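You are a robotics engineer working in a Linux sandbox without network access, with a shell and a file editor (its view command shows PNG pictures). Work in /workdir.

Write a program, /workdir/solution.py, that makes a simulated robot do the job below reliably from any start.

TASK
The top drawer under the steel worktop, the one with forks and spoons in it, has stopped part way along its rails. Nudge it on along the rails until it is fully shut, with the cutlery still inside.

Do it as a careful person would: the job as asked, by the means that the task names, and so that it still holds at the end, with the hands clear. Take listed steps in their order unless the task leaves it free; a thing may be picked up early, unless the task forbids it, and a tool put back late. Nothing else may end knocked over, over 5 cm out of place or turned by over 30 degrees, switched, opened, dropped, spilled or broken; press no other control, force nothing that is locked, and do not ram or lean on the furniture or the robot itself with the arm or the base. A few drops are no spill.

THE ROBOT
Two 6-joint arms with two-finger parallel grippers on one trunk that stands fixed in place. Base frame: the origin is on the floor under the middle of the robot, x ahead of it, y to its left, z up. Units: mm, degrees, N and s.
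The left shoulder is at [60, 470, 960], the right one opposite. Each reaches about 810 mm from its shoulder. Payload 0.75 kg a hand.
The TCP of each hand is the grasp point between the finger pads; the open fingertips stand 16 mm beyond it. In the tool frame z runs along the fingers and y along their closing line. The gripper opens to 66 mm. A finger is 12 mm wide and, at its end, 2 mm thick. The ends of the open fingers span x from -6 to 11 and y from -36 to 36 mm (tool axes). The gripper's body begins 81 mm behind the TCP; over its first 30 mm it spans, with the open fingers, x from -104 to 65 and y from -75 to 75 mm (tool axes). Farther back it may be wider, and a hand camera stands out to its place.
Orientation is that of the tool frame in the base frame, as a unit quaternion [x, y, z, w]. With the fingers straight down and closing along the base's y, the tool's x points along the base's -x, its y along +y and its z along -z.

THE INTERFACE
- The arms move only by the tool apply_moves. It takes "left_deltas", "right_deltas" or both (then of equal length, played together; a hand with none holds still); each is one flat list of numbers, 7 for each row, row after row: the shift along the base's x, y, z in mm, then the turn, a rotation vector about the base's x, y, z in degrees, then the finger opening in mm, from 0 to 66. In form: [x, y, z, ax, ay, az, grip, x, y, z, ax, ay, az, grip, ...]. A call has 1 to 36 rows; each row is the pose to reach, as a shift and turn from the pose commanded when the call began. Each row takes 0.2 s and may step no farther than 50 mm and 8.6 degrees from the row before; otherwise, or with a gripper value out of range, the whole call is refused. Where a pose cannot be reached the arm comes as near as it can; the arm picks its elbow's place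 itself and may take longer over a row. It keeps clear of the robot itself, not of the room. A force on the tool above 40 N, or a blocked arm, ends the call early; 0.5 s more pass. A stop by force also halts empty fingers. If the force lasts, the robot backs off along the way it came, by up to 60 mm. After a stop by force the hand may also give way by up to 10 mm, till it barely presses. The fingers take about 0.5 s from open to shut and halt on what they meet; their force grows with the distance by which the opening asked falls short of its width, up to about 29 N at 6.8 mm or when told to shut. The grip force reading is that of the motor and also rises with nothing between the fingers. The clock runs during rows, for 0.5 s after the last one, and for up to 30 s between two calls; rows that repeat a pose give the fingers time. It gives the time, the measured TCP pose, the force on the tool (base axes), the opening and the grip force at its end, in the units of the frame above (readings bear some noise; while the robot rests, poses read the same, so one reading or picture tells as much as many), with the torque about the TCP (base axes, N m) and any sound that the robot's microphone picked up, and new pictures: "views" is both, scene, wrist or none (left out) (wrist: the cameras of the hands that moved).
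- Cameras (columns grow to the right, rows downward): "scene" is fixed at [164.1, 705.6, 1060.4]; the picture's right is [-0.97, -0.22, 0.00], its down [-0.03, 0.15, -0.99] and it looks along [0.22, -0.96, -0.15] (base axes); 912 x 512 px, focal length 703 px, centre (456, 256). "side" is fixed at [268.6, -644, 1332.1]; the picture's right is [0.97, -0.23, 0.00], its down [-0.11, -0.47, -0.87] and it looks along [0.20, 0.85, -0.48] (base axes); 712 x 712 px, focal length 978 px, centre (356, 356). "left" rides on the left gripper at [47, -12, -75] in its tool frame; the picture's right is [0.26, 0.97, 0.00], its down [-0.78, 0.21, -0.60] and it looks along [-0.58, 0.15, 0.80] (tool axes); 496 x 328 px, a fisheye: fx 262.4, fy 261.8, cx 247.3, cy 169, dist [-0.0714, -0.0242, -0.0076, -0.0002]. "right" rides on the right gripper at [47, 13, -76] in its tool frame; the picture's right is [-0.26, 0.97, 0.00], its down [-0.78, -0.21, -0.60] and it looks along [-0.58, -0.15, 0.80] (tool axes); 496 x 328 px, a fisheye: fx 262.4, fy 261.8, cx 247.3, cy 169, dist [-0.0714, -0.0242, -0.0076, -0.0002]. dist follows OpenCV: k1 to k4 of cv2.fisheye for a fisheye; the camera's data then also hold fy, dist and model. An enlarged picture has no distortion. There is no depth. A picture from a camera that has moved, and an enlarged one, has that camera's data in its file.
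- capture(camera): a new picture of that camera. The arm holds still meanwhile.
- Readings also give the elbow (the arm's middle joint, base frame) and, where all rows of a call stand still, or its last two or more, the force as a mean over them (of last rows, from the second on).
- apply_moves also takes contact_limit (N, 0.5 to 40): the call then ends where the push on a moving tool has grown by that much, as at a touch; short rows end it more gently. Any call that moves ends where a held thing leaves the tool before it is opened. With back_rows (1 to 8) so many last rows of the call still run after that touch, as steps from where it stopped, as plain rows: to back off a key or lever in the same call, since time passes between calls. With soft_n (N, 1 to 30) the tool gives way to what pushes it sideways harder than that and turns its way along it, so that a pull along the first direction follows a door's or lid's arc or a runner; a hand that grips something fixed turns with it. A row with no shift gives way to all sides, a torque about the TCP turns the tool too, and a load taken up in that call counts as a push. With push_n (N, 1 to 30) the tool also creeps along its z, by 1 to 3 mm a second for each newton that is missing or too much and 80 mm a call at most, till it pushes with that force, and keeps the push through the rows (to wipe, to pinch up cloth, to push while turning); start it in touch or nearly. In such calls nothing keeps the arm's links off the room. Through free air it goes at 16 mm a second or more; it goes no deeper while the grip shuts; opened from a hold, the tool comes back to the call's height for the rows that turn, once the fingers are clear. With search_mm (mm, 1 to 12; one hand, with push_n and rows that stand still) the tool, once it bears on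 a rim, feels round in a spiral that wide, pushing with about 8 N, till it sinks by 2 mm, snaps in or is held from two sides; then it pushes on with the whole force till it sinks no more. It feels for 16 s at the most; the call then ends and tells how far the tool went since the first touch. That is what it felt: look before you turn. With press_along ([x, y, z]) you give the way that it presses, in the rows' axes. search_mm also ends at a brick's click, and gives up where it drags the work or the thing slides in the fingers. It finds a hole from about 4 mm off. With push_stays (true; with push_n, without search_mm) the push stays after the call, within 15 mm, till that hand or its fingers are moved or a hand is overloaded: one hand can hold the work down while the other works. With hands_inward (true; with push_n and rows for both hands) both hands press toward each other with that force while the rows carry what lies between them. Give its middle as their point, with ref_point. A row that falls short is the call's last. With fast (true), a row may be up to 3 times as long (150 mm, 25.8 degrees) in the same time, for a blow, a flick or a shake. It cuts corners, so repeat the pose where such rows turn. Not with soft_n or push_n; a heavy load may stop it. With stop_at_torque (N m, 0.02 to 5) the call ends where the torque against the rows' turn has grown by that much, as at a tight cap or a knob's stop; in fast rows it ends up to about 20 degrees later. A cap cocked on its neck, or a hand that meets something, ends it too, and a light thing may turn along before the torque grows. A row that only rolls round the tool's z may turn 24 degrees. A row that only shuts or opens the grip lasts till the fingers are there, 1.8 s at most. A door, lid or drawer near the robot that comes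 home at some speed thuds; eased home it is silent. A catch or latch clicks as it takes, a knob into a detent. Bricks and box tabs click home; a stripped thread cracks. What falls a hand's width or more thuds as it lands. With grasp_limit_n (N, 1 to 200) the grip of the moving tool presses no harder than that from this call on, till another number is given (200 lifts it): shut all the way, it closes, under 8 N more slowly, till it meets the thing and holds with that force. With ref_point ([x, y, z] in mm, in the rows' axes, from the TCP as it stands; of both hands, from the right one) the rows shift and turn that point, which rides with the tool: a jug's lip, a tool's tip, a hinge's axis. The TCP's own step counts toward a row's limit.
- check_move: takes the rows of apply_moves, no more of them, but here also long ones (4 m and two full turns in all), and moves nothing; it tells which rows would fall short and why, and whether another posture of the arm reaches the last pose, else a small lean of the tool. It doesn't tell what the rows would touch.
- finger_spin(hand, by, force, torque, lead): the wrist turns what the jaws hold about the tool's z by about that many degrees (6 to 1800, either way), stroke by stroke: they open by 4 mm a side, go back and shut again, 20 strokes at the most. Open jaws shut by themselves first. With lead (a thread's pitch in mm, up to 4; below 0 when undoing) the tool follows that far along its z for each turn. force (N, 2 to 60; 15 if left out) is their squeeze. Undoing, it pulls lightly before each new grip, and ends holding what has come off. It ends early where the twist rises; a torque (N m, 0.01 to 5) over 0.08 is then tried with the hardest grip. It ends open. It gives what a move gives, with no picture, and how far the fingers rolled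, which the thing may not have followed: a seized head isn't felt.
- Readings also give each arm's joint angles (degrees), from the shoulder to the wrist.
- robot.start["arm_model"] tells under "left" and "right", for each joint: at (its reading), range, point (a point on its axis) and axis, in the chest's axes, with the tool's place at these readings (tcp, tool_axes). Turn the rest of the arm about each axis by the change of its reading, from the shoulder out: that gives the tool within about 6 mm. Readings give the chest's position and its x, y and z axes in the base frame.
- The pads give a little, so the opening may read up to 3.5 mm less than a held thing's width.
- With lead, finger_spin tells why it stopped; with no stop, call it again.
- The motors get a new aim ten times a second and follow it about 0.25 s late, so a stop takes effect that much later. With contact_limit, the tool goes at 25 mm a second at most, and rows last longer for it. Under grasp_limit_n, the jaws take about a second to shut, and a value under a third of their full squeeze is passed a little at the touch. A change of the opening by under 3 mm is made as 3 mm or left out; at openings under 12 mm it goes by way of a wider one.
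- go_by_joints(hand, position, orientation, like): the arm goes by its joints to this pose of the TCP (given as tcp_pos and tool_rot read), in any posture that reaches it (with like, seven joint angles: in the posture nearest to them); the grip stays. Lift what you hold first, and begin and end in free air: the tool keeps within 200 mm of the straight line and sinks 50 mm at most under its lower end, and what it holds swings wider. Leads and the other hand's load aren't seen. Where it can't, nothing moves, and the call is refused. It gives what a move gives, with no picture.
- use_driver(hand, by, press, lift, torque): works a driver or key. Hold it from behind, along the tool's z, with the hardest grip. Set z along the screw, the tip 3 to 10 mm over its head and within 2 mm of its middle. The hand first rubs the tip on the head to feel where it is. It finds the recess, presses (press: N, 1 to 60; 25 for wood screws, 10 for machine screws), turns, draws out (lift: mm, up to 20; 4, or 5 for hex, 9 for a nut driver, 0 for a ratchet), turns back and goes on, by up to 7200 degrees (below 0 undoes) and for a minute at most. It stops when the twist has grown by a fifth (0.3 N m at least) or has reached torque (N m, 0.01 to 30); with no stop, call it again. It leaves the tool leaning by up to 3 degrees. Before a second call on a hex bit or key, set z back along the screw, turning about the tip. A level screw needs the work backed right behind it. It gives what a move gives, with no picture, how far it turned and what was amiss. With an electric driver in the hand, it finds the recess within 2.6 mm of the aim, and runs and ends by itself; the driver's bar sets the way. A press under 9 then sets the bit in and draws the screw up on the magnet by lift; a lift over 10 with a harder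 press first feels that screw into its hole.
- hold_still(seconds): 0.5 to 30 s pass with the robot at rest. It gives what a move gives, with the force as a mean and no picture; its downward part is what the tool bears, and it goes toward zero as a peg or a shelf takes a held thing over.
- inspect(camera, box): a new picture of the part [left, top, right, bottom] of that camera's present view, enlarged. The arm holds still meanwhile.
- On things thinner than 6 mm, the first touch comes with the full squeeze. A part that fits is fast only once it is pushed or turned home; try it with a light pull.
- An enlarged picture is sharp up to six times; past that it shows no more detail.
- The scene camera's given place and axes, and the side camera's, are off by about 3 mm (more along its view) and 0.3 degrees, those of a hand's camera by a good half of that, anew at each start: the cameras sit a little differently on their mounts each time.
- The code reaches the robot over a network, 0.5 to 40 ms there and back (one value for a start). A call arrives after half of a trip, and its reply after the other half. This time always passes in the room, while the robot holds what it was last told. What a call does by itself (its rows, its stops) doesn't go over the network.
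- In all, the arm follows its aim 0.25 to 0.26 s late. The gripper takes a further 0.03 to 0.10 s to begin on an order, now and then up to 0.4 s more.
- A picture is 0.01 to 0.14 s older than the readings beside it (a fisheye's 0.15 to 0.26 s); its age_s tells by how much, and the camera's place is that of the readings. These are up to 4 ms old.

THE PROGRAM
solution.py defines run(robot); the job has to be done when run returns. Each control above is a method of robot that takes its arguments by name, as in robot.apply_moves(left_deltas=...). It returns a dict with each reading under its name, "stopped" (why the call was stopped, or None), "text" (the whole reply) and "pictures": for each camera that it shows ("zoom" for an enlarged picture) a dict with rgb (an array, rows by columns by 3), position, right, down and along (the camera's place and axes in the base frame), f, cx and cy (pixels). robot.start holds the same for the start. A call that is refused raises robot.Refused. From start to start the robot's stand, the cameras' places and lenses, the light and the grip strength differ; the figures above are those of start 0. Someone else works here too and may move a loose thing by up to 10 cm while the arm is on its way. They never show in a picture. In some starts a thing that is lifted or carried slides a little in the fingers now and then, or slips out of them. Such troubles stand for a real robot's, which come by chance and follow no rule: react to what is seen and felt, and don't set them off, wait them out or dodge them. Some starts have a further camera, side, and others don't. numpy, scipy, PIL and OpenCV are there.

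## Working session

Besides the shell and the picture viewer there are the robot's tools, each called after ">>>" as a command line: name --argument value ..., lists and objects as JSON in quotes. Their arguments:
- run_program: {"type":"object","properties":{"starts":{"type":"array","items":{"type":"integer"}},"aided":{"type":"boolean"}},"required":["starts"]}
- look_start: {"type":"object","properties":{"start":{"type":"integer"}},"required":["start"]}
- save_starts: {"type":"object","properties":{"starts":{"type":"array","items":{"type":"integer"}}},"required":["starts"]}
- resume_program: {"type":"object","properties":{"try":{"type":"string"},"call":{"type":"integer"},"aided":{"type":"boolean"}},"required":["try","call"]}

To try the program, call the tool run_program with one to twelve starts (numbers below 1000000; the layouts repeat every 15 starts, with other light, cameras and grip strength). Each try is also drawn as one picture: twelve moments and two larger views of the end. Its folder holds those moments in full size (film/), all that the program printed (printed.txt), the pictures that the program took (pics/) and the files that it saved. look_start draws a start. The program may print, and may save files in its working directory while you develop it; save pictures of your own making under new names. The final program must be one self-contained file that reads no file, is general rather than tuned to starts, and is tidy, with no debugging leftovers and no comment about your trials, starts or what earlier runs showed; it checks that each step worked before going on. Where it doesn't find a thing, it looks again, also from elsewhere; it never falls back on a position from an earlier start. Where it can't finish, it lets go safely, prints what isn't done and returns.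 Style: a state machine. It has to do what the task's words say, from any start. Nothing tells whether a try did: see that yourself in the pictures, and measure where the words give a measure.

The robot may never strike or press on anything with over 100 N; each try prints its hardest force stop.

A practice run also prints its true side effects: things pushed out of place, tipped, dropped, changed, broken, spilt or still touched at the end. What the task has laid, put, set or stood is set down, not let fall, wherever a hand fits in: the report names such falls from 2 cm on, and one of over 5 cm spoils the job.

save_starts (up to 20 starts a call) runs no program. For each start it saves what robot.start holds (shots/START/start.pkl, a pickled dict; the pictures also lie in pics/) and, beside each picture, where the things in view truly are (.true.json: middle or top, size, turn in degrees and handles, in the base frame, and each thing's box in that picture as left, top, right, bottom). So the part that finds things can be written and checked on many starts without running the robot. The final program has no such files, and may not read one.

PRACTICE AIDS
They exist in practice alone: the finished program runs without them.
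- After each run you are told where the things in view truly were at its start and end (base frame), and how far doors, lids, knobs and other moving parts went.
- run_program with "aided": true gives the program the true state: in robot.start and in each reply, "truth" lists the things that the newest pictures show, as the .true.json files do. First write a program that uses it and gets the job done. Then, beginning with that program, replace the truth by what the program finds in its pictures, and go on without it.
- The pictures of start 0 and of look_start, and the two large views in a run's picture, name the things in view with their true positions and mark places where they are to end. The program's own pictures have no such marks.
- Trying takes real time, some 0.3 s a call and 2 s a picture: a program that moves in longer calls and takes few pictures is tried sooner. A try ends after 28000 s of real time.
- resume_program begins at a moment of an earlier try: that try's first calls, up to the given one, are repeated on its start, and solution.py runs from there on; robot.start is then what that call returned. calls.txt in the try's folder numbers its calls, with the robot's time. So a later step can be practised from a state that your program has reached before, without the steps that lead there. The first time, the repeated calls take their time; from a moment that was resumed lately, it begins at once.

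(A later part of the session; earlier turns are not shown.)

>>> run_program --starts '[0,2,3,4,6,7,9,11,13,14,15,456789]' --aided true

```text
start 0: the program ran to its end; ended at 62 s after 37 calls; force stops 1, the hardest at 40 N; side effects: none; picture: runs/004_start0/film.png
truly, at the start (base frame, mm): top island drawer middle [590.0, 37.0, 775.0], slid to 200.0 (shut 0.0, open 475.0); right burner knob middle [635.0, -175.0, 926.0], turned to 0.0 degrees (shut 0.0, open 180.0); spoon middle [535.0, -103.0, 765.0], turned -1.0 degrees; spoon middle [535.0, -48.0, 765.0], turned 0.0 degrees; spoon middle [535.0, 7.0, 765.0], turned 1.0 degrees; fork middle [542.0, 67.0, 767.0], turned 1.0 degrees; fork middle [538.0, 107.0, 767.0], turned 0.0 degrees; left burner knob middle [755.0, -175.0, 926.0], turned to 0.0 degrees (shut 0.0, open 180.0); peppered tuna plate middle [715.0, 35.0, 922.0], turned -70.0 degrees; tuna steak middle [721.0, 35.0, 928.0]; fork middle [534.0, 147.0, 767.0], turned -1.0 degrees; burner grate middle [693.0, -387.0, 920.0], turned -89.0 degrees; drip bowl middle [693.0, -387.0, 893.0], turned -90.0 degrees; chopstick middle [766.0, -92.0, 759.0], turned 1.0 degrees; chopstick middle [770.0, -73.0, 759.0], turned 2.0 degrees; fork middle [530.0, 187.0, 767.0], turned -2.0 degrees
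truly, at the end (base frame, mm): top island drawer middle [790.0, 37.0, 775.0], slid to -0.0 (shut 0.0, open 475.0); right burner knob middle [635.0, -175.0, 926.0], turned to 0.0 degrees (shut 0.0, open 180.0); peppered tuna plate middle [715.0, 35.0, 922.0], turned -70.0 degrees; tuna steak middle [721.0, 35.0, 928.0]; left burner knob middle [755.0, -175.0, 926.0], turned to 0.0 degrees (shut 0.0, open 180.0); oven mode dial middle [580.0, -349.0, 726.0], turned to 0.0 degrees (shut 0.0, open 270.0); burner grate middle [693.0, -387.0, 920.0], turned -89.0 degrees; drip bowl middle [693.0, -387.0, 893.0], turned -90.0 degrees; spoon middle [741.0, -48.0, 765.0], turned 0.0 degrees
truly, parts that move: top island drawer slides from 0 (shut) to 475 (open) mm: 200 at the start, 0 to 200 on the way, -0 at the end; right burner knob turns from 0 (shut) to 180 (open) degrees: 0 at the start, 0 to 0 on the way, 0 at the end; left burner knob turns from 0 (shut) to 180 (open) degrees: 0 at the start, 0 to 0 on the way, 0 at the end; oven mode dial turns from 0 (shut) to 270 (open) degrees: 0 at the start, 0 to 0 on the way, 0 at the end; pilot igniter button slides from 0 (shut) to 5 (open) mm: -0 at the start, -0 to -0 on the way, -0 at the end; second island drawer slides from 0 (shut) to 475 (open) mm: 0 at the start, 0 to 0 on the way, 0 at the end
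  2.2] tip [ 222.  -152.   797.3] F [-10.6, -11.1, 7.7] None 0.0 [('left_mean force', [0.09, -0.45, 0.21]), ('right_mean force', [-11.0, -11.67, 7.36])]
push228 t 49.2 cmd [ 557.5 -113.   801.8] err [-3.5 -2.   1.8] tip [ 224.5 -151.8  796.9] F [-11.4, -11.2, 7.4] None 0.0 [('left_mean force', [0.07, -0.67, -0.07]), ('right_mean force', [-11.13, -11.18, 7.79])]
push231 t 50.6 cmd [ 560.5 -113.   801.8] err [-3.9 -1.7  2.5] tip [ 227.1 -151.5  797.6] F [-10.9, -11.2, 7.5] None 0.0 [('left_mean force', [0.39, -0.28, 0.14]), ('right_mean force', [-11.78, -11.29, 7.37])]
push234 t 51.9 cmd [ 563.5 -113.   801.8] err [-3.5 -2.   2.3] tip [ 230.5 -151.8  797.4] F [-11.2, -10.1, 6.3] None 0.0 [('left_mean force', [0.19, -0.3, 0.06]), ('right_mean force', [-11.4, -11.06, 7.02])]
push237 t 53.2 cmd [ 566.5 -113.   801.8] err [-3.6 -2.2  2.5] tip [ 233.4 -152.   797.6] F [-10.5, -10.6, 6.1] None 0.0 [('left_mean force', [0.21, 0.0, 0.12]), ('right_mean force', [-11.65, -11.1, 7.43])]
push240 t 54.6 cmd [ 569.5 -113.   801.8] err [-3.4 -1.   3. ] tip [ 236.6 -150.8  798.1] F [-11.3, -11.2, 8.1] None 0.0 [('left_mean force', [0.06, 0.02, 0.34]), ('right_mean force', [-11.98, -11.56, 7.02])]
push243 t 56.0 cmd [ 572.5 -113.   801.8] err [-4.3 -2.1  2.3] tip [ 238.7 -151.9  797.3] F [-17.8, -15.4, 9.8] None -0.0 [('left_mean force', [0.05, -0.26, 0.02]), ('right_mean force', [-17.39, -14.78, 9.44])]
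push246 t 57.3 cmd [ 575.5 -113.   801.8] err [-7.8 -0.3  2.1] tip [ 238.2 -150.1  797.1] F [-1.8, -2.3, -0.4] stopped in row 4 (right hand): the force on the tool passed its limit at 40 N (the readings are from after the stop); the commanded pose is now the measured one -0.0 [('left_mean force', [0.41, 0.17, -0.16]), ('right_mean force', [-29.42, -21.44, 14.4]), ('stops so far', '1, the hardest at 40 N'), ('stopped in row 4 (right hand)', 'the force on the tool passed its limit at 40 N (the readings are from after the stop); the commanded pose is now the measured one')]
back t 59.0 cmd [ 479.5 -113.   806.8] err [ 0.9 -3.3 -9.1] tip [ 150.8 -153.4  790.8] F [10.5, 11.8, -12.9] None -0.0 [('left_mean force', [0.25, -0.06, 0.01]), ('right_mean force', [9.16, 11.38, -12.07]), ('stops so far', '1, the hardest at 40 N')]
back2 t 61.5 cmd [ 374.8 -113.   963.1] err [ 0.9 -0.7 -8. ] tip [  40.8 -151.1  941.9] F [0.0, 0.3, -9.8] None -0.0 [('left_mean force', [-0.04, -0.11, 0.36]), ('right_mean force', [1.0, -0.06, -8.82]), ('stops so far', '1, the hardest at 40 N')]
shot end -0.0

start 2: the program ran to its end; ended at 62 s after 38 calls; force stops 1, the hardest at 40 N; side effects: none; picture: runs/004_start2/film.png
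truly, at the start (base frame, mm): top island drawer middle [540.0, 37.0, 775.0], slid to 200.0 (shut 0.0, open 475.0); fork middle [480.0, 187.0, 767.0], turned -2.0 degrees; right burner knob middle [585.0, -175.0, 926.0], turned to 0.0 degrees (shut 0.0, open 180.0); fork middle [484.0, 147.0, 767.0], turned -1.0 degrees; fork middle [488.0, 107.0, 767.0], turned 0.0 degrees; spoon middle [485.0, -48.0, 765.0], turned 0.0 degrees; spoon middle [485.0, -103.0, 765.0], turned -1.0 degrees; fork middle [492.0, 67.0, 767.0], turned 1.0 degrees; spoon middle [485.0, 7.0, 765.0], turned 1.0 degrees; serving plate middle [660.0, 335.0, 922.0], turned -90.0 degrees; peppered tuna plate middle [665.0, 35.0, 922.0], turned -70.0 degrees; tuna steak middle [671.0, 35.0, 928.0]; left burner knob middle [705.0, -175.0, 926.0], turned to 0.0 degrees (shut 0.0, open 180.0); oven mode dial middle [530.0, -349.0, 726.0], turned to 0.0 degrees (shut 0.0, open 270.0); burner grate middle [643.0, -387.0, 920.0], turned -89.0 degrees
truly, at the end (base frame, mm): top island drawer middle [740.0, 37.0, 775.0], slid to -0.0 (shut 0.0, open 475.0); right burner knob middle [585.0, -175.0, 926.0], turned to 0.0 degrees (shut 0.0, open 180.0); peppered tuna plate middle [665.0, 35.0, 922.0], turned -70.0 degrees; tuna steak middle [671.0, 35.0, 928.0]; serving plate middle [660.0, 335.0, 922.0], turned -90.0 degrees; left burner knob middle [705.0, -175.0, 926.0], turned to 0.0 degrees (shut 0.0, open 180.0); oven mode dial middle [530.0, -349.0, 726.0], turned to 0.0 degrees (shut 0.0, open 270.0); burner grate middle [643.0, -387.0, 920.0], turned -89.0 degrees
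truly, parts that move: top island drawer slides from 0 (shut) to 475 (open) mm: 200 at the start, 0 to 200 on the way, -0 at the end; right burner knob turns from 0 (shut) to 180 (open) degrees: 0 at the start, 0 to 0 on the way, 0 at the end; left burner knob turns from 0 (shut) to 180 (open) degrees: 0 at the start, 0 to 0 on the way, 0 at the end; oven mode dial turns from 0 (shut) to 270 (open) degrees: 0 at the start, 0 to 0 on the way, 0 at the end; second island drawer slides from 0 (shut) to 475 (open) mm: 0 at the start, 0 to 0 on the way, 0 at the end; pan cupboard door turns from 0 (shut) to 108 (open) degrees: 0 at the start, 0 to 0 on the way, 0 at the end; third island drawer slides from 0 (shut) to 475 (open) mm: 0 at the start, 0 to 0 on the way, 0 at the end
eft_mean force', [-10.11, 8.96, 7.46]), ('right_mean force', [-0.5, -0.9, -0.07])]
push228 t 48.7 cmd [507.5 187.  801.8] err [-3.7  3.1  2.9] tip [224.3 153.  798. ] F [-9.8, 8.2, 7.4] None 5.9 [('left_mean force', [-11.02, 9.06, 7.96]), ('right_mean force', [-0.56, -0.4, 0.07])]
push231 t 50.1 cmd [510.5 187.  801.8] err [-4.3  2.8  2.4] tip [226.7 152.7 797.5] F [-10.5, 9.3, 7.6] None 0.0 [('left_mean force', [-10.69, 9.09, 8.07]), ('right_mean force', [-0.4, -0.31, -0.25]), ('heard', 'click')]
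push234 t 51.4 cmd [513.5 187.  801.8] err [-3.8  2.6  2.5] tip [230.2 152.5 797.6] F [-10.7, 8.8, 7.2] None 0.0 [('left_mean force', [-11.21, 9.13, 8.09]), ('right_mean force', [-0.32, -0.56, 0.14])]
push237 t 52.8 cmd [516.5 187.  801.8] err [-4.2  3.   3.2] tip [232.8 152.8 798.3] F [-11.2, 8.4, 8.0] None 0.0 [('left_mean force', [-10.86, 8.98, 7.81]), ('right_mean force', [0.05, -0.69, 0.08])]
push240 t 54.1 cmd [519.5 187.  801.8] err [-3.7  2.7  3. ] tip [236.3 152.6 798.1] F [-11.2, 9.5, 7.4] None 0.0 [('left_mean force', [-10.8, 9.07, 7.6]), ('right_mean force', [-0.14, -0.33, 0.03])]
push243 t 55.4 cmd [522.5 187.  801.8] err [-4.3  2.9  2.5] tip [238.7 152.8 797.6] F [-14.8, 10.9, 8.4] None -0.0 [('left_mean force', [-13.67, 10.22, 8.54]), ('right_mean force', [-0.27, -0.28, 0.0])]
push246 t 56.7 cmd [525.5 187.  801.8] err [-7.   2.8  2.3] tip [239.  152.7 797.4] F [-24.3, 14.7, 12.7] None -0.0 [('left_mean force', [-24.58, 15.21, 12.99]), ('right_mean force', [0.07, -0.17, -0.51])]
push249 t 57.9 cmd [528.5 187.  801.8] err [-10.6   0.4   2. ] tip [238.4 150.3 797. ] F [-0.4, -0.6, 0.0] stopped in row 3 (left hand): the force on the tool passed its limit at 40 N (the readings are from after the stop); the commanded pose is now the measured one -0.0 [('stops so far', '1, the hardest at 40 N'), ('stopped in row 3 (left hand)', 'the force on the tool passed its limit at 40 N (the readings are from after the stop); the commanded pose is now the measured one')]
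back t 59.6 cmd [429.5 187.  806.8] err [ 1.4  4.4 -6.9] tip [151.3 154.6 793. ] F [7.7, -9.9, -13.3] None -0.0 [('left_mean force', [8.11, -10.03, -12.95]), ('right_mean force', [-0.12, -0.57, 0.16]), ('stops so far', '1, the hardest at 40 N')]
back2 t 62.1 cmd [324.8 187.  963.1] err [ 2.5  3.4 -6.3] tip [ 42.5 153.9 943.7] F [1.1, 0.8, -10.5] None -0.0 [('left_mean force', [1.22, 1.09, -10.18]), ('right_mean force', [-0.5, -0.65, -0.29]), ('stops so far', '1, the hardest at 40 N')]
shot end -0.0

start 3: the program ran to its end; ended at 64 s after 39 calls; force stops 1, the hardest at 40 N; side effects: none; picture: runs/004_start3/film.png
truly, at the start (base frame, mm): top island drawer middle [590.0, 37.0, 775.0], slid to 200.0 (shut 0.0, open 475.0); fork middle [530.0, 187.0, 767.0], turned -2.0 degrees; fork middle [534.0, 147.0, 767.0], turned -1.0 degrees; fork middle [538.0, 107.0, 767.0], turned 0.0 degrees; right burner knob middle [635.0, -175.0, 926.0], turned to 0.0 degrees (shut 0.0, open 180.0); fork middle [542.0, 67.0, 767.0], turned 1.0 degrees; spoon middle [535.0, -103.0, 765.0], turned -1.0 degrees; spoon middle [535.0, -48.0, 765.0], turned 0.0 degrees; spoon middle [535.0, 7.0, 765.0], turned 1.0 degrees; serving plate middle [710.0, 335.0, 922.0], turned -90.0 degrees; peppered tuna plate middle [715.0, 35.0, 922.0], turned -70.0 degrees; tuna steak middle [721.0, 35.0, 928.0]; left burner knob middle [755.0, -175.0, 926.0], turned to 0.0 degrees (shut 0.0, open 180.0); oven mode dial middle [580.0, -349.0, 726.0], turned to 0.0 degrees (shut 0.0, open 270.0)
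truly, at the end (base frame, mm): top island drawer middle [790.0, 37.0, 775.0], slid to -0.0 (shut 0.0, open 475.0); right burner knob middle [635.0, -175.0, 926.0], turned to 0.0 degrees (shut 0.0, open 180.0); peppered tuna plate middle [715.0, 35.0, 922.0], turned -70.0 degrees; serving plate middle [710.0, 335.0, 922.0], turned -90.0 degrees; tuna steak middle [721.0, 35.0, 928.0]; left burner knob middle [755.0, -175.0, 926.0], turned to 0.0 degrees (shut 0.0, open 180.0); oven mode dial middle [580.0, -349.0, 726.0], turned to 0.0 degrees (shut 0.0, open 270.0); burner grate middle [693.0, -387.0, 920.0], turned -89.0 degrees; drip bowl middle [693.0, -387.0, 893.0], turned -90.0 degrees; spoon middle [743.0, -103.0, 765.0], turned -1.0 degrees
truly, parts that move: top island drawer slides from 0 (shut) to 475 (open) mm: 200 at the start, 0 to 200 on the way, -0 at the end; right burner knob turns from 0 (shut) to 180 (open) degrees: 0 at the start, 0 to 0 on the way, 0 at the end; left burner knob turns from 0 (shut) to 180 (open) degrees: 0 at the start, 0 to 0 on the way, 0 at the end; oven mode dial turns from 0 (shut) to 270 (open) degrees: 0 at the start, 0 to 0 on the way, 0 at the end; second island drawer slides from 0 (shut) to 475 (open) mm: 0 at the start, 0 to 0 on the way, 0 at the end
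6.2] F [-11.7, -11.4, 7.2] None 0.0 [('left_mean force', [-0.27, 0.37, -0.15]), ('right_mean force', [-11.46, -11.27, 6.64]), ('heard', 'click')]
push234 t 51.8 cmd [ 563.5 -113.   801.8] err [-4.  -2.2  1.7] tip [ 230.  -152.   796.8] F [-11.4, -11.6, 6.3] None 0.0 [('left_mean force', [-0.32, 0.21, 0.17]), ('right_mean force', [-12.09, -11.4, 6.65])]
push237 t 53.2 cmd [ 566.5 -113.   801.8] err [-3.2 -3.5  0.7] tip [ 233.8 -153.3  795.8] F [-12.9, -11.2, 7.4] None 0.0 [('left_mean force', [-0.59, 0.23, 0.08]), ('right_mean force', [-11.91, -11.24, 7.0])]
push240 t 54.5 cmd [ 569.5 -113.   801.8] err [-3.8 -2.4  1.3] tip [ 236.2 -152.2  796.4] F [-12.4, -11.2, 6.0] None 0.0 [('left_mean force', [-0.21, 0.3, 0.08]), ('right_mean force', [-12.15, -11.65, 6.96])]
push243 t 55.9 cmd [ 572.5 -113.   801.8] err [-3.9 -2.9  0.8] tip [ 239.1 -152.7  795.9] F [-12.4, -11.9, 7.2] None 0.0 [('left_mean force', [-0.44, 0.33, -0.11]), ('right_mean force', [-12.23, -11.66, 6.82])]
push246 t 57.2 cmd [ 575.5 -113.   801.8] err [-4.5 -2.3  1.2] tip [ 241.5 -152.1  796.3] F [-11.8, -10.9, 6.5] None 0.0 [('left_mean force', [-0.26, 0.31, -0.23]), ('right_mean force', [-12.56, -11.8, 6.77])]
push249 t 58.6 cmd [ 578.5 -113.   801.8] err [-6.7 -1.8  0.7] tip [ 242.3 -151.6  795.7] F [-21.3, -16.4, 11.2] None -0.0 [('left_mean force', [-0.12, 0.27, 0.08]), ('right_mean force', [-22.33, -16.75, 10.15])]
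push252 t 59.9 cmd [ 581.5 -113.   801.8] err [-10.1  -0.1  -0.9] tip [ 241.9 -150.   794. ] F [-1.3, -0.1, -1.2] stopped in row 4 (right hand): the force on the tool passed its limit at 40 N (the readings are from after the stop); the commanded pose is now the measured one -0.0 [('left_mean force', [-0.42, -0.09, 0.31]), ('right_mean force', [-30.48, -20.33, 14.49]), ('stops so far', '1, the hardest at 40 N'), ('stopped in row 4 (right hand)', 'the force on the tool passed its limit at 40 N (the readings are from after the stop); the commanded pose is now the measured one')]
back t 61.6 cmd [ 479.5 -113.   806.8] err [ 1.2 -1.8 -7.4] tip [ 151.2 -151.8  792.5] F [9.4, 11.3, -10.3] None -0.0 [('left_mean force', [-0.1, 0.3, 0.08]), ('right_mean force', [9.12, 10.94, -10.64]), ('stops so far', '1, the hardest at 40 N')]
back2 t 64.2 cmd [ 374.8 -113.   963.1] err [ 2.9 -0.1 -6.5] tip [  42.9 -150.5  943.5] F [0.1, -2.5, -9.7] None -0.0 [('left_mean force', [-0.34, 0.0, 0.06]), ('right_mean force', [0.04, -2.23, -8.56]), ('stops so far', '1, the hardest at 40 N')]
shot end -0.0

start 4: the program ran to its end; ended at 63 s after 38 calls; force stops 1, the hardest at 40 N; side effects: none; picture: runs/004_start4/film.png
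truly, at the start (base frame, mm): top island drawer middle [540.0, -13.0, 775.0], slid to 200.0 (shut 0.0, open 475.0); right burner knob middle [585.0, -225.0, 926.0], turned to 0.0 degrees (shut 0.0, open 180.0); fork middle [480.0, 137.0, 767.0], turned -2.0 degrees; fork middle [484.0, 97.0, 767.0], turned -1.0 degrees; fork middle [488.0, 57.0, 767.0], turned 0.0 degrees; fork middle [492.0, 17.0, 767.0], turned 1.0 degrees; spoon middle [485.0, -153.0, 765.0], turned -1.0 degrees; spoon middle [485.0, -98.0, 765.0], turned 0.0 degrees; spoon middle [485.0, -43.0, 765.0], turned 1.0 degrees; peppered tuna plate middle [665.0, -15.0, 922.0], turned -70.0 degrees; tuna steak middle [671.0, -15.0, 928.0]; serving plate middle [660.0, 285.0, 922.0], turned -90.0 degrees; left burner knob middle [705.0, -225.0, 926.0], turned to 0.0 degrees (shut 0.0, open 180.0); burner grate middle [643.0, -437.0, 920.0], turned -89.0 degrees
truly, at the end (base frame, mm): top island drawer middle [740.0, -13.0, 775.0], slid to -0.0 (shut 0.0, open 475.0); right burner knob middle [585.0, -225.0, 926.0], turned to 0.0 degrees (shut 0.0, open 180.0); serving plate middle [660.0, 285.0, 922.0], turned -90.0 degrees; peppered tuna plate middle [665.0, -15.0, 922.0], turned -70.0 degrees; tuna steak middle [671.0, -15.0, 928.0]; left burner knob middle [705.0, -225.0, 926.0], turned to 0.0 degrees (shut 0.0, open 180.0); burner grate middle [643.0, -437.0, 920.0], turned -89.0 degrees
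truly, parts that move: top island drawer slides from 0 (shut) to 475 (open) mm: 200 at the start, 0 to 200 on the way, -0 at the end; right burner knob turns from 0 (shut) to 180 (open) degrees: 0 at the start, 0 to 0 on the way, 0 at the end; left burner knob turns from 0 (shut) to 180 (open) degrees: 0 at the start, 0 to 0 on the way, 0 at the end; second island drawer slides from 0 (shut) to 475 (open) mm: 0 at the start, 0 to 0 on the way, 0 at the end; pan cupboard door turns from 0 (shut) to 108 (open) degrees: 0 at the start, 0 to 0 on the way, 0 at the end; third island drawer slides from 0 (shut) to 475 (open) mm: 0 at the start, 0 to 0 on the way, 0 at the end
 -0.31, -0.03])]
push228 t 49.2 cmd [507.5 137.  801.8] err [-4.7  3.1  2.8] tip [223.3 153.  797.9] F [-8.9, 7.8, 6.9] None 0.0 [('left_mean force', [-8.98, 8.65, 6.84]), ('right_mean force', [-0.23, -0.64, -0.32])]
push231 t 50.5 cmd [510.5 137.  801.8] err [-4.1  3.2  3.3] tip [226.9 153.1 798.4] F [-9.2, 8.4, 6.6] None 0.0 [('left_mean force', [-9.2, 9.16, 6.67]), ('right_mean force', [-0.51, -0.42, -0.07])]
push234 t 51.9 cmd [513.5 137.  801.8] err [-3.8  2.8  2.8] tip [230.2 152.7 797.9] F [-9.0, 8.6, 6.8] None 0.0 [('left_mean force', [-9.05, 9.15, 6.31]), ('right_mean force', [-0.03, -0.42, -0.21])]
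push237 t 53.2 cmd [516.5 137.  801.8] err [-4.   3.6  2.8] tip [233.  153.5 797.9] F [-9.3, 9.3, 6.6] None 0.0 [('left_mean force', [-9.4, 8.88, 6.9]), ('right_mean force', [-0.24, -0.12, -0.1])]
push240 t 54.6 cmd [519.5 137.  801.8] err [-3.9  3.7  2. ] tip [236.1 153.6 797.1] F [-10.5, 8.3, 7.5] None 0.0 [('left_mean force', [-9.27, 9.24, 7.26]), ('right_mean force', [-0.45, -0.22, -0.29])]
push243 t 55.9 cmd [522.5 137.  801.8] err [-5.3  2.8  2.6] tip [237.7 152.7 797.7] F [-13.9, 11.7, 9.4] None -0.0 [('left_mean force', [-13.13, 11.01, 8.08]), ('right_mean force', [-0.32, -0.16, -0.37])]
push246 t 57.3 cmd [525.5 137.  801.8] err [-8.   2.6  2.5] tip [238.  152.5 797.5] F [-23.6, 16.2, 12.5] None -0.0 [('left_mean force', [-23.74, 16.97, 12.57]), ('right_mean force', [-0.44, -0.3, 0.03])]
push249 t 58.4 cmd [528.5 137.  801.8] err [-11.6   2.5   2.5] tip [237.4 152.5 797.5] F [-0.4, -1.6, 0.2] stopped in row 4 (left hand): the force on the tool passed its limit at 40 N (the readings are from after the stop); the commanded pose is now the measured one -0.0 [('left_mean force', [-32.28, 19.87, 16.16]), ('right_mean force', [-1.05, -0.28, 0.29]), ('stops so far', '1, the hardest at 40 N'), ('stopped in row 4 (left hand)', 'the force on the tool passed its limit at 40 N (the readings are from after the stop); the commanded pose is now the measured one')]
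back t 60.2 cmd [429.5 137.  806.8] err [ 0.6  0.9 -6.4] tip [150.6 151.  793.5] F [7.4, -9.2, -11.1] None -0.0 [('left_mean force', [6.96, -9.31, -11.44]), ('right_mean force', [-1.15, -1.74, -1.76]), ('stops so far', '1, the hardest at 40 N')]
back2 t 62.7 cmd [324.8 137.  963.1] err [ 2.2  0.5 -7.2] tip [ 42.1 150.9 942.7] F [2.1, 0.5, -9.2] None -0.0 [('left_mean force', [0.92, 0.85, -8.79]), ('right_mean force', [-1.01, -1.44, -1.31]), ('stops so far', '1, the hardest at 40 N')]
shot end -0.0

start 6: the program ran to its end; ended at 67 s after 41 calls; force stops 1, the hardest at 40 N; side effects: none; picture: runs/004_start6/film.png
truly, at the start (base frame, mm): top island drawer middle [590.0, 37.0, 775.0], slid to 200.0 (shut 0.0, open 475.0); fork middle [530.0, 187.0, 767.0], turned -2.0 degrees; fork middle [534.0, 147.0, 767.0], turned -1.0 degrees; fork middle [538.0, 107.0, 767.0], turned 0.0 degrees; fork middle [542.0, 67.0, 767.0], turned 1.0 degrees; right burner knob middle [635.0, -175.0, 926.0], turned to 0.0 degrees (shut 0.0, open 180.0); spoon middle [535.0, 7.0, 765.0], turned 1.0 degrees; spoon middle [535.0, -103.0, 765.0], turned -1.0 degrees; spoon middle [535.0, -48.0, 765.0], turned 0.0 degrees; peppered tuna plate middle [715.0, 35.0, 922.0], turned -70.0 degrees; tuna steak middle [721.0, 35.0, 928.0]; serving plate middle [710.0, 335.0, 922.0], turned -90.0 degrees; left burner knob middle [755.0, -175.0, 926.0], turned to 0.0 degrees (shut 0.0, open 180.0); oven mode dial middle [580.0, -349.0, 726.0], turned to 0.0 degrees (shut 0.0, open 270.0)
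truly, at the end (base frame, mm): top island drawer middle [790.0, 37.0, 775.0], slid to -0.0 (shut 0.0, open 475.0); right burner knob middle [635.0, -175.0, 926.0], turned to 0.0 degrees (shut 0.0, open 180.0); peppered tuna plate middle [715.0, 35.0, 922.0], turned -70.0 degrees; serving plate middle [710.0, 335.0, 922.0], turned -90.0 degrees; tuna steak middle [721.0, 35.0, 928.0]; left burner knob middle [755.0, -175.0, 926.0], turned to 0.0 degrees (shut 0.0, open 180.0); oven mode dial middle [580.0, -349.0, 726.0], turned to 0.0 degrees (shut 0.0, open 270.0); burner grate middle [693.0, -387.0, 920.0], turned -89.0 degrees; fork middle [739.0, 187.0, 767.0], turned -2.0 degrees; drip bowl middle [693.0, -387.0, 893.0], turned -90.0 degrees; fork middle [743.0, 147.0, 767.0], turned -1.0 degrees; fork middle [748.0, 107.0, 767.0], turned 0.0 degrees; spoon middle [744.0, -103.0, 765.0], turned -1.0 degrees
truly, parts that move: top island drawer slides from 0 (shut) to 475 (open) mm: 200 at the start, 0 to 200 on the way, -0 at the end; right burner knob turns from 0 (shut) to 180 (open) degrees: 0 at the start, 0 to 0 on the way, 0 at the end; left burner knob turns from 0 (shut) to 180 (open) degrees: 0 at the start, 0 to 0 on the way, 0 at the end; oven mode dial turns from 0 (shut) to 270 (open) degrees: 0 at the start, 0 to 0 on the way, 0 at the end; second island drawer slides from 0 (shut) to 475 (open) mm: 0 at the start, 0 to 0 on the way, 0 at the end; pilot igniter button slides from 0 (shut) to 5 (open) mm: -0 at the start, -0 to -0 on the way, -0 at the end
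.43, 7.65])]
push237 t 53.0 cmd [ 566.5 -113.   801.8] err [-4.4 -2.6  0.5] tip [ 232.6 -152.4  795.5] F [-11.2, -10.6, 7.0] None 0.0 [('left_mean force', [0.04, 0.21, 0.26]), ('right_mean force', [-11.45, -10.06, 6.75]), ('heard', 'click')]
push240 t 54.4 cmd [ 569.5 -113.   801.8] err [-4.  -2.4  1. ] tip [ 236.  -152.2  796. ] F [-10.4, -8.9, 6.9] None 0.0 [('left_mean force', [-0.18, 0.2, -0.09]), ('right_mean force', [-10.71, -9.9, 6.94])]
push243 t 55.7 cmd [ 572.5 -113.   801.8] err [-4.3 -2.5  0.7] tip [ 238.7 -152.3  795.7] F [-11.1, -10.8, 6.8] None 0.0 [('left_mean force', [-0.27, 0.51, 0.05]), ('right_mean force', [-11.73, -10.29, 6.52])]
push246 t 57.1 cmd [ 575.5 -113.   801.8] err [-4.5 -3.1  0.4] tip [ 241.5 -152.9  795.4] F [-11.4, -10.1, 6.4] None 0.0 [('left_mean force', [0.14, 0.22, -0.16]), ('right_mean force', [-11.3, -10.46, 7.16])]
push249 t 58.4 cmd [ 578.5 -113.   801.8] err [-4.2 -2.2  0.3] tip [ 244.8 -152.   795.3] F [-11.5, -10.4, 7.7] None 0.0 [('left_mean force', [-0.27, 0.27, 0.35]), ('right_mean force', [-11.85, -10.73, 6.84])]
push252 t 59.8 cmd [ 581.5 -113.   801.8] err [-4.6 -2.5  0.5] tip [ 247.4 -152.3  795.5] F [-12.3, -10.9, 6.5] None 0.0 [('left_mean force', [-0.17, 0.17, -0.22]), ('right_mean force', [-11.74, -10.41, 6.47])]
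push255 t 61.1 cmd [ 584.5 -113.   801.8] err [-7.2 -2.1  0.1] tip [ 247.8 -151.9  795.1] F [-25.3, -18.4, 12.6] None -0.0 [('left_mean force', [-0.12, 0.18, -0.1]), ('right_mean force', [-25.48, -18.39, 12.1])]
push258 t 62.2 cmd [ 587.5 -113.   801.8] err [-10.8   1.6  -0.4] tip [ 247.1 -148.2  794.5] F [1.3, 1.5, -1.4] stopped in row 3 (right hand): the force on the tool passed its limit at 40 N (the readings are from after the stop); the commanded pose is now the measured one -0.0 [('stops so far', '1, the hardest at 40 N'), ('stopped in row 3 (right hand)', 'the force on the tool passed its limit at 40 N (the readings are from after the stop); the commanded pose is now the measured one')]
back t 64.0 cmd [ 479.5 -113.   806.8] err [ 0.9 -5.2 -8.7] tip [ 150.9 -155.4  791.3] F [4.6, 4.1, -8.6] None -0.0 [('left_mean force', [-0.06, 0.35, 0.1]), ('right_mean force', [7.21, 8.55, -10.26]), ('stops so far', '1, the hardest at 40 N')]
back2 t 66.5 cmd [ 374.8 -113.   963.1] err [ 3.4 -2.4 -7.2] tip [  43.3 -152.9  942.8] F [2.1, 0.2, -9.4] None -0.0 [('left_mean force', [-0.14, 0.29, 0.16]), ('right_mean force', [0.73, -0.97, -8.27]), ('stops so far', '1, the hardest at 40 N')]
shot end -0.0

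start 7: the program ran to its end; ended at 62 s after 37 calls; force stops 1, the hardest at 40 N; side effects: none; picture: runs/004_start7/film.png
truly, at the start (base frame, mm): top island drawer middle [540.0, -13.0, 775.0], slid to 200.0 (shut 0.0, open 475.0); right burner knob middle [585.0, -225.0, 926.0], turned to 0.0 degrees (shut 0.0, open 180.0); spoon middle [485.0, -153.0, 765.0], turned -1.0 degrees; spoon middle [485.0, -98.0, 765.0], turned 0.0 degrees; spoon middle [485.0, -43.0, 765.0], turned 1.0 degrees; left burner knob middle [705.0, -225.0, 926.0], turned to 0.0 degrees (shut 0.0, open 180.0); fork middle [492.0, 17.0, 767.0], turned 1.0 degrees; peppered tuna plate middle [665.0, -15.0, 922.0], turned -70.0 degrees; tuna steak middle [671.0, -15.0, 928.0]; burner grate middle [643.0, -437.0, 920.0], turned -89.0 degrees; oven mode dial middle [530.0, -399.0, 726.0], turned to 0.0 degrees (shut 0.0, open 270.0); drip bowl middle [643.0, -437.0, 893.0], turned -90.0 degrees; fork middle [480.0, 137.0, 767.0], turned -2.0 degrees; fork middle [484.0, 97.0, 767.0], turned -1.0 degrees; fork middle [488.0, 57.0, 767.0], turned 0.0 degrees; pilot igniter button middle [792.0, -225.0, 923.0], slid to -0.0 (shut 0.0, open 5.0)
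truly, at the end (base frame, mm): top island drawer middle [740.0, -13.0, 775.0], slid to -0.0 (shut 0.0, open 475.0); right burner knob middle [585.0, -225.0, 926.0], turned to 0.0 degrees (shut 0.0, open 180.0); left burner knob middle [705.0, -225.0, 926.0], turned to 0.0 degrees (shut 0.0, open 180.0); serving plate middle [660.0, 285.0, 922.0], turned -90.0 degrees; peppered tuna plate middle [665.0, -15.0, 922.0], turned -70.0 degrees; tuna steak middle [671.0, -15.0, 928.0]; burner grate middle [643.0, -437.0, 920.0], turned -89.0 degrees; oven mode dial middle [530.0, -399.0, 726.0], turned to 0.0 degrees (shut 0.0, open 270.0); drip bowl middle [643.0, -437.0, 893.0], turned -90.0 degrees; pilot igniter button middle [792.0, -225.0, 923.0], slid to -0.0 (shut 0.0, open 5.0)
truly, parts that move: top island drawer slides from 0 (shut) to 475 (open) mm: 200 at the start, 0 to 200 on the way, -0 at the end; right burner knob turns from 0 (shut) to 180 (open) degrees: 0 at the start, 0 to 0 on the way, 0 at the end; left burner knob turns from 0 (shut) to 180 (open) degrees: 0 at the start, 0 to 0 on the way, 0 at the end; oven mode dial turns from 0 (shut) to 270 (open) degrees: 0 at the start, 0 to 0 on the way, 0 at the end; pilot igniter button slides from 0 (shut) to 5 (open) mm: -0 at the start, -0 to -0 on the way, -0 at the end; second island drawer slides from 0 (shut) to 475 (open) mm: 0 at the start, 0 to 0 on the way, 0 at the end
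5] F [-8.1, 7.4, 6.0] None 0.0 [('left_mean force', [-8.45, 8.34, 7.04]), ('right_mean force', [-0.13, 0.3, -0.42])]
push225 t 48.0 cmd [504.5 137.  801.8] err [-3.7  4.   2.5] tip [221.3 153.8 797.5] F [-8.7, 7.5, 6.7] None 0.0 [('left_mean force', [-8.65, 8.51, 7.0]), ('right_mean force', [0.08, 0.31, 0.01])]
push228 t 49.3 cmd [507.5 137.  801.8] err [-3.6  4.3  2.1] tip [224.4 154.1 797.1] F [-8.1, 8.1, 6.8] None 0.0 [('left_mean force', [-8.67, 8.09, 7.18]), ('right_mean force', [0.29, 0.3, -0.07])]
push231 t 50.7 cmd [510.5 137.  801.8] err [-3.9  2.9  2.9] tip [227.1 152.7 798. ] F [-9.1, 8.7, 6.8] None 0.0 [('left_mean force', [-8.63, 8.78, 7.16]), ('right_mean force', [-0.15, 0.29, 0.07])]
push234 t 52.0 cmd [513.5 137.  801.8] err [-3.8  3.7  1.4] tip [230.2 153.5 796.4] F [-9.5, 8.7, 6.8] None 0.0 [('left_mean force', [-8.71, 8.07, 7.35]), ('right_mean force', [0.43, 0.31, 0.32])]
push237 t 53.4 cmd [516.5 137.  801.8] err [-5.7  3.7  1.8] tip [231.3 153.5 796.8] F [-12.7, 9.9, 8.2] None -0.0 [('left_mean force', [-12.47, 11.04, 7.57]), ('right_mean force', [0.08, -0.09, 0.13])]
push240 t 54.8 cmd [519.5 137.  801.8] err [-8.4  3.5  1.6] tip [231.6 153.3 796.6] F [-23.6, 17.1, 12.5] None -0.0 [('left_mean force', [-23.55, 16.64, 12.4]), ('right_mean force', [-0.51, 0.1, 0.37])]
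push243 t 56.1 cmd [522.5 137.  801.8] err [-11.1   2.7   1.1] tip [231.9 152.5 796.1] F [-27.0, 17.1, 13.2] None -0.0 [('left_mean force', [-27.57, 17.75, 13.5]), ('right_mean force', [-0.02, -0.01, -0.25])]
push246 t 57.1 cmd [525.5 137.  801.8] err [-14.8   0.4   0.2] tip [231.1 150.2 795.1] F [2.6, -3.2, -1.8] stopped in row 2 (left hand): the force on the tool passed its limit at 40 N (the readings are from after the stop); the commanded pose is now the measured one -0.0 [('stops so far', '1, the hardest at 40 N'), ('stopped in row 2 (left hand)', 'the force on the tool passed its limit at 40 N (the readings are from after the stop); the commanded pose is now the measured one')]
back t 58.8 cmd [429.5 137.  806.8] err [-0.2  4.1 -7.2] tip [149.7 154.2 792.7] F [7.1, -8.7, -11.9] None -0.0 [('left_mean force', [6.79, -8.97, -11.9]), ('right_mean force', [0.02, 0.16, 0.17]), ('stops so far', '1, the hardest at 40 N')]
back2 t 61.4 cmd [324.8 137.  963.1] err [ 1.   1.8 -6.6] tip [ 41.  152.2 943.4] F [1.1, -1.5, -8.6] None -0.0 [('left_mean force', [1.62, -0.63, -8.2]), ('right_mean force', [0.27, 0.15, 0.21]), ('stops so far', '1, the hardest at 40 N')]
shot end -0.0

start 9: the program ran to its end; ended at 63 s after 38 calls; force stops 0; side effects: none; picture: runs/004_start9/film.png
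truly, at the start (base frame, mm): top island drawer middle [590.0, 37.0, 775.0], slid to 200.0 (shut 0.0, open 475.0); right burner knob middle [635.0, -175.0, 926.0], turned to 0.0 degrees (shut 0.0, open 180.0); fork middle [530.0, 187.0, 767.0], turned -2.0 degrees; fork middle [534.0, 147.0, 767.0], turned -1.0 degrees; fork middle [538.0, 107.0, 767.0], turned 0.0 degrees; spoon middle [535.0, -103.0, 765.0], turned -1.0 degrees; spoon middle [535.0, -48.0, 765.0], turned 0.0 degrees; fork middle [542.0, 67.0, 767.0], turned 1.0 degrees; spoon middle [535.0, 7.0, 765.0], turned 1.0 degrees
truly, at the end (base frame, mm): top island drawer middle [790.0, 37.0, 775.0], slid to -0.0 (shut 0.0, open 475.0); serving plate middle [710.0, 335.0, 922.0], turned -90.0 degrees; peppered tuna plate middle [715.0, 35.0, 922.0], turned -70.0 degrees; tuna steak middle [721.0, 35.0, 928.0]; right burner knob middle [635.0, -175.0, 926.0], turned to 0.0 degrees (shut 0.0, open 180.0)
truly, parts that move: top island drawer slides from 0 (shut) to 475 (open) mm: 200 at the start, 0 to 200 on the way, -0 at the end; right burner knob turns from 0 (shut) to 180 (open) degrees: 0 at the start, 0 to 0 on the way, 0 at the end; second island drawer slides from 0 (shut) to 475 (open) mm: 0 at the start, 0 to 0 on the way, 0 at the end; pan cupboard door turns from 0 (shut) to 108 (open) degrees: 0 at the start, 0 to 0 on the way, 0 at the end; third island drawer slides from 0 (shut) to 475 (open) mm: 0 at the start, 0 to 0 on the way, 0 at the end; left burner knob turns from 0 (shut) to 180 (open) degrees: 0 at the start, 0 to 0 on the way, 0 at the end
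n force', [-6.65, 7.13, 7.16]), ('right_mean force', [0.09, 0.36, 0.0])]
in t 46.4 cmd [551.5 187.  801.8] err [-5.3  3.   0.9] tip [216.7 152.8 795.9] F [-10.9, 7.9, 6.8] None 17.2 [('left_mean force', [-10.46, 7.67, 7.07]), ('right_mean force', [0.05, 0.41, 0.16])]
push225 t 47.7 cmd [554.5 187.  801.8] err [-5.1  2.3  0.3] tip [219.9 152.1 795.3] F [-11.1, 8.3, 6.7] None 17.2 [('left_mean force', [-11.05, 7.84, 6.77]), ('right_mean force', [0.2, 0.49, 0.25])]
push228 t 49.0 cmd [557.5 187.  801.8] err [-4.6  2.2  0.8] tip [223.4 152.  795.8] F [-8.9, 6.7, 6.1] None 0.0 [('left_mean force', [-10.51, 7.76, 6.28]), ('right_mean force', [0.25, 0.49, 0.08]), ('heard', 'click')]
push231 t 50.4 cmd [560.5 187.  801.8] err [-5.1  2.5  0. ] tip [225.9 152.3 795. ] F [-10.8, 8.1, 6.9] None 0.0 [('left_mean force', [-11.03, 7.94, 7.04]), ('right_mean force', [0.15, 0.25, -0.14])]
push234 t 51.7 cmd [563.5 187.  801.8] err [-4.8  3.2  0.1] tip [229.2 153.  795.1] F [-11.4, 8.4, 7.7] None 0.0 [('left_mean force', [-11.14, 7.71, 6.77]), ('right_mean force', [0.22, 0.77, -0.06])]
push237 t 53.0 cmd [566.5 187.  801.8] err [-5.   3.4  0.4] tip [232.  153.3 795.4] F [-11.5, 7.2, 6.0] None 0.0 [('left_mean force', [-11.27, 7.8, 7.03]), ('right_mean force', [0.23, 0.39, 0.03])]
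push240 t 54.4 cmd [569.5 187.  801.8] err [-4.4  3.6 -0.1] tip [235.6 153.4 794.9] F [-10.8, 8.2, 6.8] None 0.0 [('left_mean force', [-11.38, 7.71, 7.13]), ('right_mean force', [0.36, 0.36, 0.41])]
push243 t 55.7 cmd [572.5 187.  801.8] err [-4.7  3.5 -0.1] tip [238.3 153.3 794.9] F [-12.0, 7.7, 6.6] None 0.0 [('left_mean force', [-11.32, 7.95, 6.69]), ('right_mean force', [0.49, 0.28, 0.13])]
push246 t 57.1 cmd [575.5 187.  801.8] err [-6.5  3.  -0.2] tip [239.5 152.8 794.8] F [-23.6, 12.9, 12.5] None -0.0 [('left_mean force', [-23.73, 13.59, 12.15]), ('right_mean force', [0.23, 0.37, 0.14])]
push249 t 58.4 cmd [578.5 187.  801.8] err [-9.3  2.9 -0.3] tip [239.7 152.8 794.6] F [-29.0, 14.8, 14.2] None -0.0 [('left_mean force', [-29.39, 15.33, 13.19]), ('right_mean force', [-0.19, 0.42, 0.36])]
back t 60.1 cmd [479.5 187.  806.8] err [ -4.1   6.3 -12.7] tip [145.8 156.2 787. ] F [8.3, -8.3, -12.4] None -0.0 [('left_mean force', [8.63, -7.9, -11.67]), ('right_mean force', [0.1, 0.29, 0.17])]
back2 t 62.7 cmd [374.8 187.  963.1] err [-1.8  4.6 -9.9] tip [ 38.  154.9 940. ] F [0.2, 1.1, -9.9] None -0.0 [('left_mean force', [0.8, 1.02, -8.85]), ('right_mean force', [-0.05, 0.66, 0.09])]
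shot end -0.0

start 11: the program ran to its end; ended at 68 s after 42 calls; force stops 1, the hardest at 40 N; side effects: none; picture: runs/004_start11/film.png
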